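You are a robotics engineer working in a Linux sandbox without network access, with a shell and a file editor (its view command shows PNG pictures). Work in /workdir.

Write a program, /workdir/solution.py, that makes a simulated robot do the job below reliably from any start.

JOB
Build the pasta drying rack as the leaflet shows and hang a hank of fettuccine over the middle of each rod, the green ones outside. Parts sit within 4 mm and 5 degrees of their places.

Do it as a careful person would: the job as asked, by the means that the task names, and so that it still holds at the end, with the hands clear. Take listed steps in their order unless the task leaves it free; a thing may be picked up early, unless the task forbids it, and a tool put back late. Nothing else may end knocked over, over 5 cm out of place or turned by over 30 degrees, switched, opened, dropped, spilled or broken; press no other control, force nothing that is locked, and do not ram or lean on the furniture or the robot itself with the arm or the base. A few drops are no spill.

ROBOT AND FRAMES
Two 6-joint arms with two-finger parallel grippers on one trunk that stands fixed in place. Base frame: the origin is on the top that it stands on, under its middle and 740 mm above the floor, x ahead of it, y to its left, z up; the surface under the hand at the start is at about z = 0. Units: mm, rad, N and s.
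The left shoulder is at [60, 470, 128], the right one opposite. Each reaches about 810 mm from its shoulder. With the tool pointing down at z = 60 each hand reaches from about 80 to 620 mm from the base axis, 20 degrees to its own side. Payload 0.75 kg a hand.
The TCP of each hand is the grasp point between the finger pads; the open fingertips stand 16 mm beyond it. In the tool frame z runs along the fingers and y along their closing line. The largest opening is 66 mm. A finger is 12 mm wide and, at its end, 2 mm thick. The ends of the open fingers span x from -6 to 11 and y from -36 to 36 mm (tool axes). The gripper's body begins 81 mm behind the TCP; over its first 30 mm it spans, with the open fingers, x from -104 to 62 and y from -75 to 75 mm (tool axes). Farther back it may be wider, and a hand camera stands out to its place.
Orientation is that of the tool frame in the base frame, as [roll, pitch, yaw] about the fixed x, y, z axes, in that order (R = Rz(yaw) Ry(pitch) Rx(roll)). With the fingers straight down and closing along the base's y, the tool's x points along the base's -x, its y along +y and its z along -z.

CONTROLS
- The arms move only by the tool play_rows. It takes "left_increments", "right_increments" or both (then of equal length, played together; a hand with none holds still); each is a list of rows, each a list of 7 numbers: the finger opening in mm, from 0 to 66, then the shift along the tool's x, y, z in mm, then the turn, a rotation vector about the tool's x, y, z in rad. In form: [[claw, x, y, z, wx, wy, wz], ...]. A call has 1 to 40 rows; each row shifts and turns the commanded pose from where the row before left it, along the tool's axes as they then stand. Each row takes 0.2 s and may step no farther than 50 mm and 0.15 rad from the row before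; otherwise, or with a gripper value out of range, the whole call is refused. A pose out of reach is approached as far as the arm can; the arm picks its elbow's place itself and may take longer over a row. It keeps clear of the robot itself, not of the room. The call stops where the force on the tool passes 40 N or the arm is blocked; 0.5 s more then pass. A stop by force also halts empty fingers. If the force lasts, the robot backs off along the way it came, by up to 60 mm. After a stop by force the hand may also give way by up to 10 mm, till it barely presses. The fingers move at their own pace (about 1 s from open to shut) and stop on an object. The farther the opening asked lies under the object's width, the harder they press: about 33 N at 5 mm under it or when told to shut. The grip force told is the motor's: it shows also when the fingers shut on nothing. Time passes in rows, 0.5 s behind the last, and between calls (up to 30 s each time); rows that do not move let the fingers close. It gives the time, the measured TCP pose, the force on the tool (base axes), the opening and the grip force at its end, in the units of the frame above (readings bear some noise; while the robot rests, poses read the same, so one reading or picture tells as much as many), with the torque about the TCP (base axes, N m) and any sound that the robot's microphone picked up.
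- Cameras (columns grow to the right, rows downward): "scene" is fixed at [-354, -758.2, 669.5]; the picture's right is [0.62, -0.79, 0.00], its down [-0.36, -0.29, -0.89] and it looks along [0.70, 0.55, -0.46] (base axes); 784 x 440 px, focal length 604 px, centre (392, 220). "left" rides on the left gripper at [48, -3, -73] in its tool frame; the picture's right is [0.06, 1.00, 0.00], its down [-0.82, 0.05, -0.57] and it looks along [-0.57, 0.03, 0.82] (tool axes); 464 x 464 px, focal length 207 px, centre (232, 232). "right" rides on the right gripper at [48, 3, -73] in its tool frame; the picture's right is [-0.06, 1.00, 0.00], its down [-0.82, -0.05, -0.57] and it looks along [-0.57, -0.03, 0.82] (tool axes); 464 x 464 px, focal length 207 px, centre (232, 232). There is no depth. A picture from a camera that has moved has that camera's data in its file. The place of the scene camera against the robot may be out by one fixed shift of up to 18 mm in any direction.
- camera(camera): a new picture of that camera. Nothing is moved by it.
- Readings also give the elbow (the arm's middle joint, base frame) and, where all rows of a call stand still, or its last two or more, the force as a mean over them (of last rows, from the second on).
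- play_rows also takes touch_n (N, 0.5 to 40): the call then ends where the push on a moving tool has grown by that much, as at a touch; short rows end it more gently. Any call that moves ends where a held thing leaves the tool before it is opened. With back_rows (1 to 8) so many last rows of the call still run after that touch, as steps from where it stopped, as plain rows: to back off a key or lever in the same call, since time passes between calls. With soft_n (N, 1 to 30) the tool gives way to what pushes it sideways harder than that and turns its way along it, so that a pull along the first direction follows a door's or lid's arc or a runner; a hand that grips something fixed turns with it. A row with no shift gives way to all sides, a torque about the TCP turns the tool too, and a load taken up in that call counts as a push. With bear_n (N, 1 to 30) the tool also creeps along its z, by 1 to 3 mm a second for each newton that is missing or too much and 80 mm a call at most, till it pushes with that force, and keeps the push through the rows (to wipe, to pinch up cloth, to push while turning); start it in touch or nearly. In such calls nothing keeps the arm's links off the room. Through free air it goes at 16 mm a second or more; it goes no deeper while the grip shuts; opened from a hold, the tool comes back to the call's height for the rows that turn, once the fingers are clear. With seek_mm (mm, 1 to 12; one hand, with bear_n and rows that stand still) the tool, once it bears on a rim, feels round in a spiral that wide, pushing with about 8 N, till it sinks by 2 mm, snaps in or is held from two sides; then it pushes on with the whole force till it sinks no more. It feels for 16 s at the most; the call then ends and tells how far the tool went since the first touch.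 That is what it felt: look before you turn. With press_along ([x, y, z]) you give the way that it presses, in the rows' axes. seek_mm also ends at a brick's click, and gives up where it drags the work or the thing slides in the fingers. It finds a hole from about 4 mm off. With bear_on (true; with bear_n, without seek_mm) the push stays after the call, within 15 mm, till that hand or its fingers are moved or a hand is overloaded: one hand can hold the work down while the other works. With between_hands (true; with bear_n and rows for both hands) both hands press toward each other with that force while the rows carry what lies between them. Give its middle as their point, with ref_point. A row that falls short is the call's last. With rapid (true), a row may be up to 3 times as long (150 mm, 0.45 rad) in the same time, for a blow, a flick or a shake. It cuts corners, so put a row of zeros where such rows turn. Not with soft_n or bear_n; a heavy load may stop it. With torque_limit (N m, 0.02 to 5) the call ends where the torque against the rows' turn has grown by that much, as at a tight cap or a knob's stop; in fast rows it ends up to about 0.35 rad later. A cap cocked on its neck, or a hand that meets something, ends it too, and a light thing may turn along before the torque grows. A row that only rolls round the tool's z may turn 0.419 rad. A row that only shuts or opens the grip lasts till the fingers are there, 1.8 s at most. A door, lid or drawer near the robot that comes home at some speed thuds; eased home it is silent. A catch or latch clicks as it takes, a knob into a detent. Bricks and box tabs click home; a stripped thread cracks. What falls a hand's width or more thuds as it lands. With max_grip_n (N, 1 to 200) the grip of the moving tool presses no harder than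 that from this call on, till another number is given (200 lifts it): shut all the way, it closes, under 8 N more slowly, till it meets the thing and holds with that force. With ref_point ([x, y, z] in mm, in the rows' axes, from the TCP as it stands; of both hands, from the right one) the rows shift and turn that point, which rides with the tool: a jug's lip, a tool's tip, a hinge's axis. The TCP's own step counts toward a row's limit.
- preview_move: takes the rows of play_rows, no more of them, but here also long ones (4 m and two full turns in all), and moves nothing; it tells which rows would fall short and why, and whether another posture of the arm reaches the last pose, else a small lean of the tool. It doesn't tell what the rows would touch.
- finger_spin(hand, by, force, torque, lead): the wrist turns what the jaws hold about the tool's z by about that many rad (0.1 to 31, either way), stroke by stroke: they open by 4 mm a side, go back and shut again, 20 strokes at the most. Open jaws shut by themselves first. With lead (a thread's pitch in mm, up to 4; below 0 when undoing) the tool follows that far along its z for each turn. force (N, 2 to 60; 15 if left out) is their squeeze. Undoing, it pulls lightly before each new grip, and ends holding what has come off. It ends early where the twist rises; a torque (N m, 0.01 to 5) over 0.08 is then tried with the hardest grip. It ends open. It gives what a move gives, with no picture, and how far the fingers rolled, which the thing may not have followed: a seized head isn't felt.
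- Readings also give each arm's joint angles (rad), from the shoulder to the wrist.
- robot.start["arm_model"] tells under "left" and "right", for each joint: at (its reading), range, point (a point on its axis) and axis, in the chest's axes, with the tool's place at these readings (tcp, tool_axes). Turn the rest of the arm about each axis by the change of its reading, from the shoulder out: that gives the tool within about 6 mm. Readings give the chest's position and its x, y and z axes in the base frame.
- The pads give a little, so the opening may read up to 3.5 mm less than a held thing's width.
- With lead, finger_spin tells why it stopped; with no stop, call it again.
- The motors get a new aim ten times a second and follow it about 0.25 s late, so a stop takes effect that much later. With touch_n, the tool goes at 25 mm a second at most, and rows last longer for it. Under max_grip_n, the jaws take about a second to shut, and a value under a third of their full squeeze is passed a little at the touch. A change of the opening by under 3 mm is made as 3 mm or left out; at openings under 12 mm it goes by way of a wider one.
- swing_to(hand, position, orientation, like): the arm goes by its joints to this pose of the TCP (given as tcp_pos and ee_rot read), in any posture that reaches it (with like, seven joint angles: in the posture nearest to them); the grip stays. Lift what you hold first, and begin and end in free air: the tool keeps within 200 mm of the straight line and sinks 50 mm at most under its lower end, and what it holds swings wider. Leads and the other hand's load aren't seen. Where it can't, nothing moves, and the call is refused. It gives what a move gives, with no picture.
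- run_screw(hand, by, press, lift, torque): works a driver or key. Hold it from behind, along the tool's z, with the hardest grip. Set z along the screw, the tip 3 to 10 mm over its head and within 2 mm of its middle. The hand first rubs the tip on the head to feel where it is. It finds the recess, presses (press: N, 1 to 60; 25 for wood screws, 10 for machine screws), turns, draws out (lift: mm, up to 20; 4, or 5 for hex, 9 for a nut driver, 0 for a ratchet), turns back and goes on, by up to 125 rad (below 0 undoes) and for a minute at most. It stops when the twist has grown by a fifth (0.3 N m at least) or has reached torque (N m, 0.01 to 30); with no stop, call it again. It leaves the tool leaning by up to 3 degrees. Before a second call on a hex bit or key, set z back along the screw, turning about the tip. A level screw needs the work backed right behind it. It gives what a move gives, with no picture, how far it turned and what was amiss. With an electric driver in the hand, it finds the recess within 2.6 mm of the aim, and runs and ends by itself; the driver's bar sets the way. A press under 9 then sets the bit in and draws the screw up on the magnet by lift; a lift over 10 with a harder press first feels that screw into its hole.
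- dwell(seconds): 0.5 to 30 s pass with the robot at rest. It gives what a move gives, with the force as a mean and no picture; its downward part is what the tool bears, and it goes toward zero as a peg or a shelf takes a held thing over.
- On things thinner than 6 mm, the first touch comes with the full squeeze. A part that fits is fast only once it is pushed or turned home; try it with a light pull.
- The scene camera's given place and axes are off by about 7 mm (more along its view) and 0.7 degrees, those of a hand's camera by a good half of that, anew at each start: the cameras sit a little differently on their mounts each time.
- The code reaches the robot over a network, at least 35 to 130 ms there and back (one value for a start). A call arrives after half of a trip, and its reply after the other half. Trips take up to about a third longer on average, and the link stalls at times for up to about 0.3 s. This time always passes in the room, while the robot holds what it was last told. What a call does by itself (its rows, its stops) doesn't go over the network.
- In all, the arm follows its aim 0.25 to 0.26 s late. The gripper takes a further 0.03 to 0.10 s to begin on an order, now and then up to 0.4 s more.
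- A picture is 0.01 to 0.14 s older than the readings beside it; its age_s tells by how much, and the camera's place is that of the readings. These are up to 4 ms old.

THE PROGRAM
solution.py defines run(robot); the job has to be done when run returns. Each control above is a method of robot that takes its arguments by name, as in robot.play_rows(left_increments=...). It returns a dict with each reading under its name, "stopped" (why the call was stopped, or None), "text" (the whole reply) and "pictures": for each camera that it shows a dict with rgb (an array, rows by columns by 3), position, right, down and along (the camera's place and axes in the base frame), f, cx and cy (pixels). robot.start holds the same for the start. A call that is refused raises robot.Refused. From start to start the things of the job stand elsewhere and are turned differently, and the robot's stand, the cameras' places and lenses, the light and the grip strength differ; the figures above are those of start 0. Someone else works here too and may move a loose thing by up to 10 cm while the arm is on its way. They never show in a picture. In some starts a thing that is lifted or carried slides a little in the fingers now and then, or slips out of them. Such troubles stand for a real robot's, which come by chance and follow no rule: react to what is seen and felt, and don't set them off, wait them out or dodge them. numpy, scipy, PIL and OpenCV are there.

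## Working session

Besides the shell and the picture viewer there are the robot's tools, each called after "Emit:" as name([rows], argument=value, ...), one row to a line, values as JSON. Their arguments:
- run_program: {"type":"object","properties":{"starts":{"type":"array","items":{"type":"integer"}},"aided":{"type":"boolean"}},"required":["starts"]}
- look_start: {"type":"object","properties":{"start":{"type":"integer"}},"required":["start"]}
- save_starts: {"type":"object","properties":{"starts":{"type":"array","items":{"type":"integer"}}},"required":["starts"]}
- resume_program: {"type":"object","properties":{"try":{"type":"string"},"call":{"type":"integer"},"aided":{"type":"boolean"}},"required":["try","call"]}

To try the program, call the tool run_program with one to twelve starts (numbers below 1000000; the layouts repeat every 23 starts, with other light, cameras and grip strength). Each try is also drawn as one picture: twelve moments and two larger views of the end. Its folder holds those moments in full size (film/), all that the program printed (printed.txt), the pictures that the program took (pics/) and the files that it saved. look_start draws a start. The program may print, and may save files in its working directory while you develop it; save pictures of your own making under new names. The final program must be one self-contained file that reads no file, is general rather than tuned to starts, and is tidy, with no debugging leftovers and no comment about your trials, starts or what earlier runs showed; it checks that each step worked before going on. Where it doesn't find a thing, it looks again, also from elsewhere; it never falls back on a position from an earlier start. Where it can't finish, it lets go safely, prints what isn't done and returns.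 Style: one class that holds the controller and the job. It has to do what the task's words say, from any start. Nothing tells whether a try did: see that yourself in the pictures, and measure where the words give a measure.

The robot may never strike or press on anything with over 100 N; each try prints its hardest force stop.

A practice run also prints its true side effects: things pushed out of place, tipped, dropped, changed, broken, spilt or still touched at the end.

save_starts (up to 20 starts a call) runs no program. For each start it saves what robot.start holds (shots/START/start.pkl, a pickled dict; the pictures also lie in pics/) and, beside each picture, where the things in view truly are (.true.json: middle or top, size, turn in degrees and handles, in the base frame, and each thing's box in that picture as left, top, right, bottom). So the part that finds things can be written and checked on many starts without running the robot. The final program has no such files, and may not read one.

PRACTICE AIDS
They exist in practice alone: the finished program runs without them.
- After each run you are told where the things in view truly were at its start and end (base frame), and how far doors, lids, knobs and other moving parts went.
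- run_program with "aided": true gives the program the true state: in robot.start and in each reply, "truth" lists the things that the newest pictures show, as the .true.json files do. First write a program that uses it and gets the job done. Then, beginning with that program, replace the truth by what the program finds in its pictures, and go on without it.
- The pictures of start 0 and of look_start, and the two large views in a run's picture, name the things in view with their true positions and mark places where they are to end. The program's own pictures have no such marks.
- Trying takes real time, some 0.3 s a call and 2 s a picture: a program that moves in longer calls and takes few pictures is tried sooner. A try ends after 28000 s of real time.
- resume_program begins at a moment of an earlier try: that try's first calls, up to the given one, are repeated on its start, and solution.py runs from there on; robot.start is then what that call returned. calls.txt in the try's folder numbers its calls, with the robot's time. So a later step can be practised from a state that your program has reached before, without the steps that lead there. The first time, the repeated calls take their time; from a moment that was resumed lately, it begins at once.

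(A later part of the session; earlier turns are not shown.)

```bash
cd /workdir; ls; ls runs; wc -l src/*.py dev.py solution.py; cat build.sh; cat src/a_geom.py
```

```text
__pycache__
build.sh
cal0.pkl
cal0.py
cal1.pkl
cal1.py
cal2.py
dev.py
fing.pkl
fing.py
kin.py
kin0.py
lay.py
mont.py
pics
rack.py
reach.py
runs
shots
solution.py
src
start0
t.py
v
vis0.py
002_start1
004_start0
005_start0
006_start0
007_start0
008_start0
  216 src/a_geom.py
  171 src/b_arm.py
  154 src/c_vision.py
  338 src/d_core.py
   46 dev.py
   39 solution.py
  964 total
cd /workdir && cat src/a_geom.py src/b_arm.py src/c_vision.py src/d_core.py src/e_*.py src/f_*.py > rack.py 2>/dev/null; python3 -c "import rack"
"""Builds the pasta drying rack and hangs the fettuccine on it.

The hand cameras do all the measuring: edge models of the parts are fitted to each
picture, and one Kalman filter holds the parts' poses together with the errors of the
arms and of the camera mounts. Units are mm and rad; poses are 4 x 4 matrices, and small
motions are twists (shift, turn).
"""
from types import SimpleNamespace as Record

import cv2
import numpy as np
from scipy.spatial.transform import Rotation

X, Y, Z = np.eye(3)
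DEG = np.pi / 180
norm = np.linalg.norm


# ---------------------------------------------------------------- rigid motions

def rot_x(a):
    c, s = np.cos(a), np.sin(a)
    return np.array([[1, 0, 0], [0, c, -s], [0, s, c]])


def rot_y(a):
    c, s = np.cos(a), np.sin(a)
    return np.array([[c, 0, s], [0, 1, 0], [-s, 0, c]])


def rot_z(a):
    c, s = np.cos(a), np.sin(a)
    return np.array([[c, -s, 0], [s, c, 0], [0, 0, 1]])


def pose(R=np.eye(3), p=(0, 0, 0)):
    T = np.eye(4)
    T[:3, :3], T[:3, 3] = R, p
    return T


def shift(p):
    return pose(p=p)


def inverse(T):
    return pose(T[:3, :3].T, -T[:3, :3].T @ T[:3, 3])


def apply(T, points):
    return points @ T[:3, :3].T + T[:3, 3]


def motion(twist):
    return pose(Rotation.from_rotvec(twist[3:]).as_matrix(), twist[:3])


def twist_between(A, B):
    D = inverse(A) @ B
    return np.r_[D[:3, 3], Rotation.from_matrix(D[:3, :3]).as_rotvec()]


def adjoint(T):
    R = T[:3, :3]
    return np.block([[R, np.cross(T[:3, 3], R.T).T], [np.zeros((3, 3)), R]])


def unit(v):
    return v / np.maximum(norm(v, axis=-1, keepdims=True), 1e-9)


def tilt_of(T):
    return np.arccos(np.clip(T[2, 2], -1, 1))


def spread(T, level, height, tilt, yaw):
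    """Covariance, in the axes of pose T, of deviations given in the base's axes."""
    R = np.kron(np.eye(2), T[:3, :3])
    return R.T @ np.diag(np.square([level, level, height, tilt * DEG, tilt * DEG, yaw * DEG])) @ R


# ---------------------------------------------------------------- part models

def box(x, y, z):
    return np.sort(np.array([x, y, z], float), axis=1).T


def creases(boxes):
    """The edges of a union of axis-parallel boxes."""
    grid = [np.unique(boxes[:, :, a]) for a in range(3)]
    cells = np.stack(np.meshgrid(*[(g[1:] + g[:-1]) / 2 for g in grid], indexing="ij"), -1)[..., None, :]
    full = np.pad(((cells > boxes[:, 0]) & (cells < boxes[:, 1])).all(-1).any(-1), 1).astype(int)
    edges = []
    for a in range(3):
        b, c = (a + 1) % 3, (a + 2) % 3
        f = full.transpose(a, b, c)
        crease = (f[:, 1:, 1:] + f[:, 1:, :-1] + f[:, :-1, 1:] + f[:, :-1, :-1]) % 2
        change = np.diff(crease, axis=0)
        for j, k in zip(*np.nonzero(crease.any(0))):
            for ends in zip(np.flatnonzero(change[:, j, k] > 0), np.flatnonzero(change[:, j, k] < 0)):
                edge = np.zeros((2, 3))
                edge[:, a], edge[:, b], edge[:, c] = grid[a][list(ends)], grid[b][j], grid[c][k]
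                edges.append(edge)
    return np.array(edges)


def prism(profile, x0, x1, rims=True):
    """Edges of a convex (y, z) profile drawn out along x, as (ends, face normals, smooth)."""
    step = np.diff(profile, axis=0)
    normals = unit(np.c_[np.zeros(len(step)), step[:, 1], -step[:, 0]])
    edges = []
    for i, normal in enumerate(normals):
        if i or np.allclose(profile[0], profile[-1]):
            edges.append(([[x0, *profile[i]], [x1, *profile[i]]], [normals[i - 1], normal], True))
        for x, face in ((x0, -X), (x1, X)) if rims else ():
            edges.append(([[x, *profile[i]], [x, *profile[i + 1]]], [normal, face], False))
    return edges


def circle(radius, start=0.0, end=360.0, sides=16):
    angles = np.linspace(start, end, sides + 1) * DEG
    return radius * np.c_[np.cos(angles), np.sin(angles)]


def model(boxes, edges=None):
    """A shape: boxes that fill it, and the edges that a camera may see of it."""
    boxes = np.array(boxes)
    blocky = edges is None
    if blocky:
        edges = [(edge, [Z, -Z], False) for edge in creases(boxes)]
    ends, normals, smooth = (np.array(column) for column in zip(*edges))
    return Record(boxes=boxes, ends=ends.astype(float), normals=normals, smooth=smooth, blocky=blocky,
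                  radius=norm(np.abs(boxes).max((0, 1))))


POST_X = 95.0
NOTCH_Y = (-79.0, -29.0, 29.0, 79.0)


def base_model(hole=11.5):
    z, y = (-12, 12), (-hole, hole)
    boxes = [box((-POST_X + hole, POST_X - hole), (-75, 75), z)]
    for s in (1, -1):
        boxes += [box((-125, 125), (s * hole, s * 75), z), box((s * (POST_X + hole), s * 125), (-75, 75), z)]
    return model(boxes)


def post_model(tenon=7.0, length=28.0):
    return model([box((-11, 11), (-11, 11), (-97, 97 - length)), box((-tenon, tenon), (-tenon, tenon), (60, 97))])


def bar_model(hole=7.4, notch=7.0, depth=12.3, inner=NOTCH_Y[2], outer=NOTCH_Y[3]):
    boxes = []
    for s in (1, -1):
        boxes += [box((s * hole, s * 12), (notch - inner, inner - notch), (-13, 13)),
                  box((-12, 12), (s * hole, s * 98), (-13, 13 - depth))]
        for y0, y1 in ((hole, inner - notch), (inner + notch, outer - notch), (outer + notch, 98)):
            boxes.append(box((-12, 12), (s * y0, s * y1), (-13, 13)))
    return model(boxes)


def rod_model(shaft=6.0, neck=111.0):
    edges = prism(circle(shaft, sides=32), -neck, neck, rims=False)
    boxes = [box((-neck, neck), (-6, 6), (-6, 6))]
    for x0, x1 in ((-121, -neck), (neck, 121)):
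        edges += prism(circle(9.0, sides=12), x0, x1)
        boxes.append(box((x0, x1), (-9, 9), (-9, 9)))
    return model(boxes, edges)


def hank_model(bend=8.7, foot=15.0, half=25.0, wall=1.5, low=-48.0):
    def profile(inset):
        arch = circle(bend - inset, 4, 176, 6) + [0, 55 - bend]
        return np.vstack([[foot - inset, low], arch, [inset - foot, low]])
    lining = [(ends, [faces[1]] * 2, False) for ends, faces, smooth in prism(profile(wall), -half, half) if not smooth]
    boxes = [box((-25, 25), (-w, w), z) for w, z in ((9.5, (25, 55)), (12, (-15, 25)), (15, (-55, -15)))]
    return model(boxes, prism(profile(0), -half, half) + lining)


def tray_model(length, width, top, fittings, rim=9.0, foot=2.5, corner=16.0):
    """A tray is fitted by its outline alone: the rim's far sides and the foot's near ones."""
    x, y = length / 2, width / 2
    edges = []
    for out, along, reach, span in ((X, Y, x, y), (-X, Y, x, y), (Y, X, y, x), (-Y, X, y, x)):
        side = np.outer((-1, 1), along * (span - corner))
        face = unit(out * rim - Z * foot)
        edges.append((side + out * reach + Z * (rim - top / 2), [face, Z], True))
        edges.append((side + out * (reach - foot) - Z * top / 2, [face, -Z], True))
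    boxes = [box((-x, x), (-y, y), (0, 4))] + fittings
    for s in (1, -1):
        boxes += [box((s * (x - 6), s * x), (-y, y), (0, rim)), box((-x, x), (s * (y - 6), s * y), (0, rim))]
    return model(np.array(boxes) - Z * top / 2, edges)


ROD_TRAY_FITTINGS = ([box((x - 5, x + 5), (-115, 54), (4, 16)) for x in (-95, 95)]
                     + [box((x - 17, x + 17), (75, 109), (4, 22)) for x in (-20, 75)])
PASTA_TRAY_FITTINGS = [box((42, 78), (y - 9, y + 9), (4, 24)) for y in (-90, -30, 30, 90)]
MODELS = {"base": base_model(), "post": post_model(), "bar": bar_model(), "rod": rod_model(),
          "yellow hank": hank_model(), "green hank": hank_model(),
          "rod tray": tray_model(270, 250, 22, ROD_TRAY_FITTINGS),
          "pasta tray": tray_model(250, 250, 24, PASTA_TRAY_FITTINGS)}


def hidden(boxes, eye, points):
    """Which of the points one of the boxes hides from the eye."""
    ray = points - eye
    ray = np.where(np.abs(ray) < 1e-9, 1e-9, ray)[:, None]
    t0, t1 = (boxes[:, 0] + 0.05 - eye) / ray, (boxes[:, 1] - 0.05 - eye) / ray
    enter, leave = np.minimum(t0, t1).max(-1), np.maximum(t0, t1).min(-1)
    return ((enter < leave) & (leave > 0) & (enter < 1)).any(1)


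def distance(boxes, points):
    """Signed distance of each point from the nearest of the boxes."""
    d = np.maximum(boxes[:, 0] - points[:, None], points[:, None] - boxes[:, 1])
    return (norm(np.maximum(d, 0), axis=-1) + np.minimum(d.max(-1), 0)).min(1)
```

```bash
cd /workdir; cat src/b_arm.py; cat src/c_vision.py
```

```text
# ---------------------------------------------------------------- the arms

UPPER_ARM = np.array([59.55, 0, 300])
FOREARM, HAND = 300.0, 199.72
JOINT_AXES = (Z, Y, Y, Z, Y, Z)
JOINT_TURNS = (rot_z, rot_y, rot_y, rot_z, rot_y, rot_z)
JOINT_LOW = np.array([-2.0, -1.5, 0.45, -2.9, 0.3, -2.9])
JOINT_HIGH = np.array([2.0, 1.17, 2.85, 2.9, 2.0, 2.9])


def chain(shoulder, q):
    """The tool's pose, the joints' axes and places, and the links' orientations."""
    R, p = np.eye(3), shoulder
    axes, places, links = [], [], []
    for turn, axis, angle, link in zip(JOINT_TURNS, JOINT_AXES, q, (0 * Z, UPPER_ARM, 0 * Z, FOREARM * Z, 0 * Z, HAND * Z)):
        axes.append(R @ axis)
        places.append(p)
        R = R @ turn(angle)
        p = p + R @ link
        links.append(R)
    return pose(R, p), np.array(axes), np.array(places), links


def forward(shoulder, q):
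    return chain(shoulder, q)[0]


def joint_twists(shoulder, q):
    _, axes, places, _ = chain(shoulder, q)
    return np.vstack([np.cross(places, axes).T, axes.T])


def gravity_torques(shoulder, q):
    """Roughly the torque (N m) that the arm's own weight puts on each joint."""
    T, axes, places, _ = chain(shoulder, q)
    weights = ((2, 8.0, (places[1] + places[2]) / 2), (4, 9.0, (places[2] + places[4]) / 2),
               (6, 8.0, (places[4] + T[:3, 3]) / 2))
    return sum((np.arange(6) < joints) * -force * np.cross(axes, at - places)[:, 2]
               for joints, force, at in weights) / 1000


def solve(shoulder, T):
    """Joint angles (elbow up, wrist bent down) for a tool pose, or None if out of reach."""
    wrist = T[:3, 3] - HAND * T[:3, 2] - shoulder
    upper, lean = norm(UPPER_ARM), np.arctan2(UPPER_ARM[0], UPPER_ARM[2])
    cosine = (wrist @ wrist - upper ** 2 - FOREARM ** 2) / (2 * upper * FOREARM)
    if abs(cosine) > 1:
        return None
    bend, waist = np.arccos(cosine), np.arctan2(wrist[1], wrist[0])
    lift = (np.arctan2(norm(wrist[:2]), wrist[2]) - lean
            - np.arctan2(FOREARM * np.sin(bend), upper + FOREARM * cosine))
    W = (rot_z(waist) @ rot_y(lift + bend + lean)).T @ T[:3, :3]
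    q = np.array([waist, lift, bend + lean, np.arctan2(W[1, 2], W[0, 2]),
                  np.arccos(np.clip(W[2, 2], -1, 1)), np.arctan2(W[2, 1], -W[2, 0])])
    return q if (q > JOINT_LOW).all() and (q < JOINT_HIGH).all() else None


def strain(q):
    """Zero in an easy posture; grows near full stretch, a straight wrist and the joints' ends."""
    room = np.minimum(q - JOINT_LOW, JOINT_HIGH - q) / [0.3, 0.2, 0.45, 0.5, 0.55, 0.4]
    return np.square(np.maximum(1 - room, 0)).sum()


def beads(a, b, radius, end_radius=None):
    """Balls (x, y, z, radius) strung from a to b."""
    a, b = np.r_[a, radius], np.r_[b, end_radius or radius]
    return np.linspace(a, b, int(norm(b[:3] - a[:3]) / (0.55 * (a[3] + b[3]))) + 2)


def finger_balls():
    rows = []
    for z, x0, x1, gap, radius in ((14.7, -3.5, 5, 0, 1.3), (11, -4, 5, 0.4, 1.8), (6, -5, 5, 0.9, 2.7),
                                   (0, -6, 5, 1.5, 3.8), (-8, -7.5, 6, 2.3, 5.4), (-18, -9, 7.5, 3.3, 7.4),
                                   (-31, -11, 11, 4.6, 10), (-47, -15, 17, 6, 12), (-66, -10, 11, 7, 12)):
        rows.append(beads((x0, gap + radius, z), (x1, gap + radius, z), radius))
    return np.vstack(rows)


FINGER_BALLS = finger_balls()
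BODY_BALLS = np.vstack([beads((x, -63, -90), (x, 63, -90), 13) for x in (-5, 8)]
                       + [beads((25, 0, -86), (51, 0, -83), 8, 13)]
                       + [beads((-40, y, -122), (-86, y, -120), 21) for y in (-8, 8)]
                       + [beads((0, y, -125), (0, y, -200), 30) for y in (-8, 8)])
TRUNK_BALLS = beads((0, 0, 10), (-25, 0, 170), 62, 45)


def gripper_balls(opening):
    finger = FINGER_BALLS + [0, opening / 2, 0, 0]
    return np.vstack([finger, finger * [1, -1, 1, 1], BODY_BALLS])


def moved(T, balls):
    return np.c_[apply(T, balls[:, :3]), balls[:, 3]]


def link_balls(shoulder, q):
    _, _, places, links = chain(shoulder, q)
    knee = shoulder + links[1][:, 2] * UPPER_ARM[2]
    return np.vstack([beads(shoulder, knee, 38), beads(knee, places[2], 48), beads(places[2], places[4], 40)])


def foot_balls(shoulder):
    plate = [[*(shoulder[:2] + at), 0, 25] for at in circle(85.0, sides=20)]
    return np.vstack([beads(shoulder * [1, 1, 0.2], shoulder, 68, 60), plate])


def part_balls(shape):
    """Small balls along the edges of a shape's boxes, for the clearance of a carried part."""
    corners = [np.meshgrid(*[np.linspace(lo + 1, hi - 1, int((hi - lo) / 11) + 2) for lo, hi in b.T]) for b in shape.boxes]
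    points = np.vstack([np.stack(c, -1).reshape(-1, 3) for c in corners])
    points = points[np.unique(np.rint(points / 7), axis=0, return_index=True)[1]]
    return np.c_[points, np.ones(len(points))]


def gap_between(balls, others):
    d = np.square(balls[:, :3]).sum(1)[:, None] + np.square(others[:, :3]).sum(1) - 2 * balls[:, :3] @ others[:, :3].T
    return (np.sqrt(np.maximum(d, 0)) - balls[:, 3:] - others[:, 3]).min()


def gap_to_solids(balls, solids, far=60.0):
    """The least gap between the balls and the (boxes, pose) solids, up to `far`."""
    gap = far
    for boxes, T in solids:
        local = (balls[:, :3] - T[:3, 3]) @ T[:3, :3]
        outside = np.maximum(boxes[:, 0].min(0) - local, local - boxes[:, 1].max(0)).max(1) - balls[:, 3]
        near = outside < gap
        if near.any():
            gap = min(gap, (distance(boxes, local[near]) - balls[near, 3]).min())
    return gap


# ---------------------------------------------------------------- grasps

def grasp(point, turn, lean, flip, width, spare, cost, depth=8.0, roll=0.0):
    """A grasp in the part's axes. The tool comes from above, turned about the part's z and
    leaning about its closing line; `point` lies `depth` beyond the TCP, between the fingertips."""
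    R = rot_x(roll * DEG) @ rot_z(turn * DEG) @ rot_y((180 - lean) * DEG) @ rot_z(flip * np.pi)
    return Record(tool=pose(R, point) @ shift(-depth * Z), width=width, opening=min(width + spare, 66.0), cost=cost)


def list_grasps(kind):
    ways = [(lean, flip) for lean in (0, 15, 30, 45, 60, 75, 90) for flip in (0, 1)]
    found = []
    if kind == "post":
        for lean, flip in ways:
            for z in {0: (55,), 15: (55,), 30: (45, 30), 45: (30, 5), 60: (20, -15), 75: (10, -20), 90: (10, -20)}[lean]:
                found += [grasp(z * Z, turn, lean, flip, 22, 20, abs(lean - 30) / 60 + 0.3 * flip + z / 500, 7)
                          for turn in (0, 90, 180, 270)]
    elif kind == "bar":
        for lean, flip in ways[:10]:
            found += [grasp(3 * Z, turn, lean, flip, 24, 16, lean / 60 + 0.3 * flip) for turn in (90, 270)]
            found += [grasp(10 * Z, turn, lean, flip, 44, 7, 0.8 + lean / 60 + 0.3 * flip, 10) for turn in (0, 180)]
    elif kind == "rod":
        for lean, flip in ways[:10]:
            found += [grasp(0 * Z, turn, lean, flip, 12, 16, (lean + abs(roll)) / 60 + 0.3 * flip, 6, roll)
                      for turn in (0, 180) for roll in (-30, -15, 0, 15, 30)]
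    else:
        for lean, flip in ways:
            found += [grasp(40 * Z, turn, lean, flip, 18, 16, abs(lean - 15) / 90 + 0.3 * flip) for turn in (0, 180)]
            found += [grasp(50 * Z, turn, lean, flip, 50, 16, 1.2 + lean / 90 + 0.3 * flip) for turn in (90, 270)]
    return found


def twins(kind):
    """The turns that map a part onto itself."""
    turns = [rot_z(a * DEG) for a in ((0, 90, 180, 270) if kind == "post" else (0, 180))]
    if kind == "rod":
        turns = [R @ rot_x(a * DEG) for R in turns for a in range(-60, 61, 15)]
    return [pose(R) for R in turns]


# ---------------------------------------------------------------- pictures

FINGER_EDGES = np.array([[[-5.6, 0.6, 12], [-26.0, 6.3, -46]],
                         [[6.4, 2.4, 14], [14.1, 20.4, -26]],
                         [[5.0, 0.15, 16], [-2.0, 0.15, 16]]])
FINGER_HULLS = (np.array([[6.4, 0, 16], [-4.5, 0, 16], [6.4, 2.6, 16], [17, 28, -44], [26, 6, -44],
                          [-29, 6.8, -54], [-29, 29, -54], [26, 7, -60]]),
                np.array([[x, y, z] for x, z in ((25, -41), (30, -49), (22, -66), (-24, -58), (-20, -80))
                          for y in (8.5, 29)]))


def project(view, points):
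    return points[..., :2] / np.maximum(points[..., 2:], 5) * view.f + view.centre


def make_view(picture):
    """A picture with what the edge search needs: edge strength by direction, at two scales."""
    image = cv2.GaussianBlur(picture["rgb"].astype(np.float32), (0, 0), 0.6)
    maps = []
    for blur, smear in ((0.9, 0.8), (1.2, 2.2)):
        level = np.log(cv2.GaussianBlur(image, (0, 0), blur) + 30)
        gx, gy = cv2.Sobel(level, -1, 1, 0, scale=1 / 8), cv2.Sobel(level, -1, 0, 1, scale=1 / 8)
        xx, xy, yy = (gx * gx).sum(2), (gx * gy).sum(2), (gy * gy).sum(2)
        layers = []
        for c, s in circle(1.0, 0, 180, 12)[:-1]:
            across = np.sqrt(np.maximum(c * c * xx + 2 * c * s * xy + s * s * yy, 0)).astype(np.float32)
            keen = (across ** 2 / (xx + yy + 1e-6)) ** 4
            layers.append(cv2.GaussianBlur(keen * across / (across + 0.025), (0, 0), smear))
        layers = np.array(layers)
        maps.append(layers - 0.5 * np.array([cv2.GaussianBlur(m, (0, 0), 4 * smear) for m in layers]))
    height, width = image.shape[:2]
    return Record(image=image, maps=maps, f=picture["f"], size=np.array([width, height]),
                  centre=np.array([picture["cx"], picture["cy"]]) - 0.5,
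                  depth=np.full((height, width), np.inf, np.float32))


def lookup(view, layer, pixels, *index):
    u = np.clip(np.rint(pixels), 0, view.size - 1).astype(int)
    return layer[(*index, u[..., 1], u[..., 0])]


def in_view(view, points):
    """Which points (camera axes) lie in the picture and are not behind the robot."""
    pixels = project(view, points)
    inside = (points[..., 2] > 25) & (pixels > 4).all(-1) & (pixels < view.size - 5).all(-1)
    return inside & (points[..., 2] < lookup(view, view.depth, pixels))


def edge_samples(view, shape, M, others=(), spacing=6.0):
    """Points on the visible edges of a shape at pose M in the camera, and their directions."""
    eye = inverse(M)[:3, 3]
    facing = (shape.normals * (eye - shape.ends[:, :1])).sum(-1) > 0
    ends = shape.ends[np.where(shape.smooth, facing[:, 0] != facing[:, 1], facing.any(1))]
    seen = apply(M, ends)
    z = np.maximum(seen[..., 2], 25)
    length = norm(np.diff(seen[..., :2] / z[..., None], axis=1)[:, 0], axis=1) * view.f
    count = np.where(length > 2.5, np.clip(length / spacing, 1, 60), 0).astype(int)
    edge = np.repeat(np.arange(len(ends)), count)
    t = (np.arange(len(edge)) - np.repeat(np.cumsum(count) - count, count) + 0.5) / count[edge]
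    t = t * z[edge, 0] / (t * z[edge, 0] + (1 - t) * z[edge, 1])
    along = ends[edge, 1] - ends[edge, 0]
    points = ends[edge, 0] + along * t[:, None]
    keep = in_view(view, apply(M, points))
    for boxes, pose_in_camera in list(others) + ([(shape.boxes, M)] if shape.blocky else []):
        back = inverse(pose_in_camera)
        keep[keep] = ~hidden(boxes, back[:3, 3], apply(back @ M, points[keep]))
    return points[keep], unit(along[keep]), edge[keep]


def pixel_frames(view, M, points, along):
    """Pixels of edge points, the edges' normals there, and how the pixels follow a twist."""
    seen = apply(M, points)
    pixels = project(view, seen)
    tangent = unit(project(view, apply(M, points + 0.3 * along)) - pixels)
    slope = np.concatenate([np.tile(np.eye(2), (len(seen), 1, 1)), -(seen[:, :2] / seen[:, 2:])[..., None]], 2)
    slope = slope * (view.f / seen[:, 2])[:, None, None] @ M[:3, :3]
    jacobian = np.concatenate([slope, np.cross(points[:, None], slope)], 2)
    return pixels, np.c_[-tangent[:, 1], tangent[:, 0]], jacobian


def direction_bins(normals):
    return np.rint(np.arctan2(normals[..., 1], normals[..., 0]) / np.pi * 12).astype(int) % 12


def edge_peaks(view, pixels, normals, reach=4):
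    """Offsets along the normals at which the colour changes fastest, and how clearly (0 to 1)."""
    offsets = np.arange(-reach - 1, reach + 1.1, 0.5)
    profile = 0
    for aside in range(-2, 3):
        at = (pixels + aside * normals[:, ::-1] * [1, -1])[:, None] + normals[:, None] * offsets[:, None]
        at = at.astype(np.float32)
        profile = profile + cv2.remap(view.image, at[..., 0], at[..., 1], cv2.INTER_LINEAR,
                                      borderMode=cv2.BORDER_REPLICATE) / 5
    slope = norm(profile[:, 2:] - profile[:, :-2], axis=2)
    before, top, after = slope[:, :-2], slope[:, 1:-1], slope[:, 2:]
    clear = np.clip((top - 2.5) / 7, 0, 1) * (top > before) * (top >= after)
    clear *= np.minimum(1, 4 * top / (top.max(1, keepdims=True) + 1e-6))
    fine = 0.25 * (before - after) / np.minimum(before - 2 * top + after, -1e-6)
    return offsets[2:-2] + np.clip(fine, -0.25, 0.25), clear


def rough_fit(view, shape, M, covariance, others):
    """The twist, among those that the covariance allows, that lays the most edges on edges."""
    values, vectors = np.linalg.eigh(covariance)
    root = vectors * np.sqrt(np.maximum(values, 0))
    points, along, edge = edge_samples(view, shape, M, others, 9.0)
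    if len(points) < 6:
        return np.zeros(6)
    pixels, normals, jacobian = pixel_frames(view, M, points, along)
    jacobian = jacobian @ root
    doubt = np.sqrt(np.square(np.einsum("ni,nij->nj", normals, jacobian)).sum(1).mean())
    if doubt < 0.8:
        return np.zeros(6)
    bins = direction_bins(normals)
    weight = np.bincount(edge)[edge] ** -0.3
    weight /= weight.sum()
    random = np.random.default_rng(0)
    tries = np.vstack([np.zeros(6), random.normal(size=(int(np.clip(500 * doubt, 500, 5000)), 6)) * 1.2])
    for stage in range(7):
        layer = view.maps[int(doubt * 0.6 ** stage > 2)]
        score = lookup(view, layer, pixels + np.einsum("nij,kj->kni", jacobian, tries), bins) @ weight
        best = tries[np.argsort(0.004 * np.square(tries).sum(1) - score)[:20]]
        tries = np.vstack([best, np.repeat(best, 25, 0) + random.normal(size=(500, 6)) * 0.45 * 0.65 ** stage])
    return root @ best[0]


def fit_edges(view, shape, M, covariance, others=()):
    """Fits a shape to a picture, starting from pose M (camera axes) with that covariance.

    Gives the twist found, the picture's evidence about it in information form, and the
    share of the shape's visible edges that the picture bears out.
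    """
    twist = rough_fit(view, shape, M, covariance, others)
    for widths in ((2.0, 1.5), (1.2, 0.9), (0.8, 0.7, 0.7)):
        now = M @ motion(twist)
        points, along, edge = edge_samples(view, shape, now, others)
        if len(points) < 6:
            return None
        pixels, normals, jacobian = pixel_frames(view, now, points, along)
        rows = np.einsum("ni,nij->nj", normals, jacobian)
        offsets, clear = edge_peaks(view, pixels, normals)
        offsets = offsets + (rows @ twist)[:, None]
        count = np.bincount(edge)[edge]
        for width in widths:
            likely = clear * np.exp(-0.5 * np.square((offsets - (rows @ twist)[:, None]) / width))
            total = likely.sum(1) + 1e-9
            weighted = rows.T * (total / (total + 0.25) / (0.1 + 0.03 * count))
            information, evidence = weighted @ rows, weighted @ ((likely * offsets).sum(1) / total)
            twist = covariance @ np.linalg.solve(np.eye(6) + information @ covariance, evidence)
    agree = np.minimum(1, 1.5 * likely.max(1))
    return Record(twist=twist, information=information, evidence=evidence, count=len(points),
                  quality=np.average(agree, weights=count ** -0.3), points=points, agree=agree)
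```

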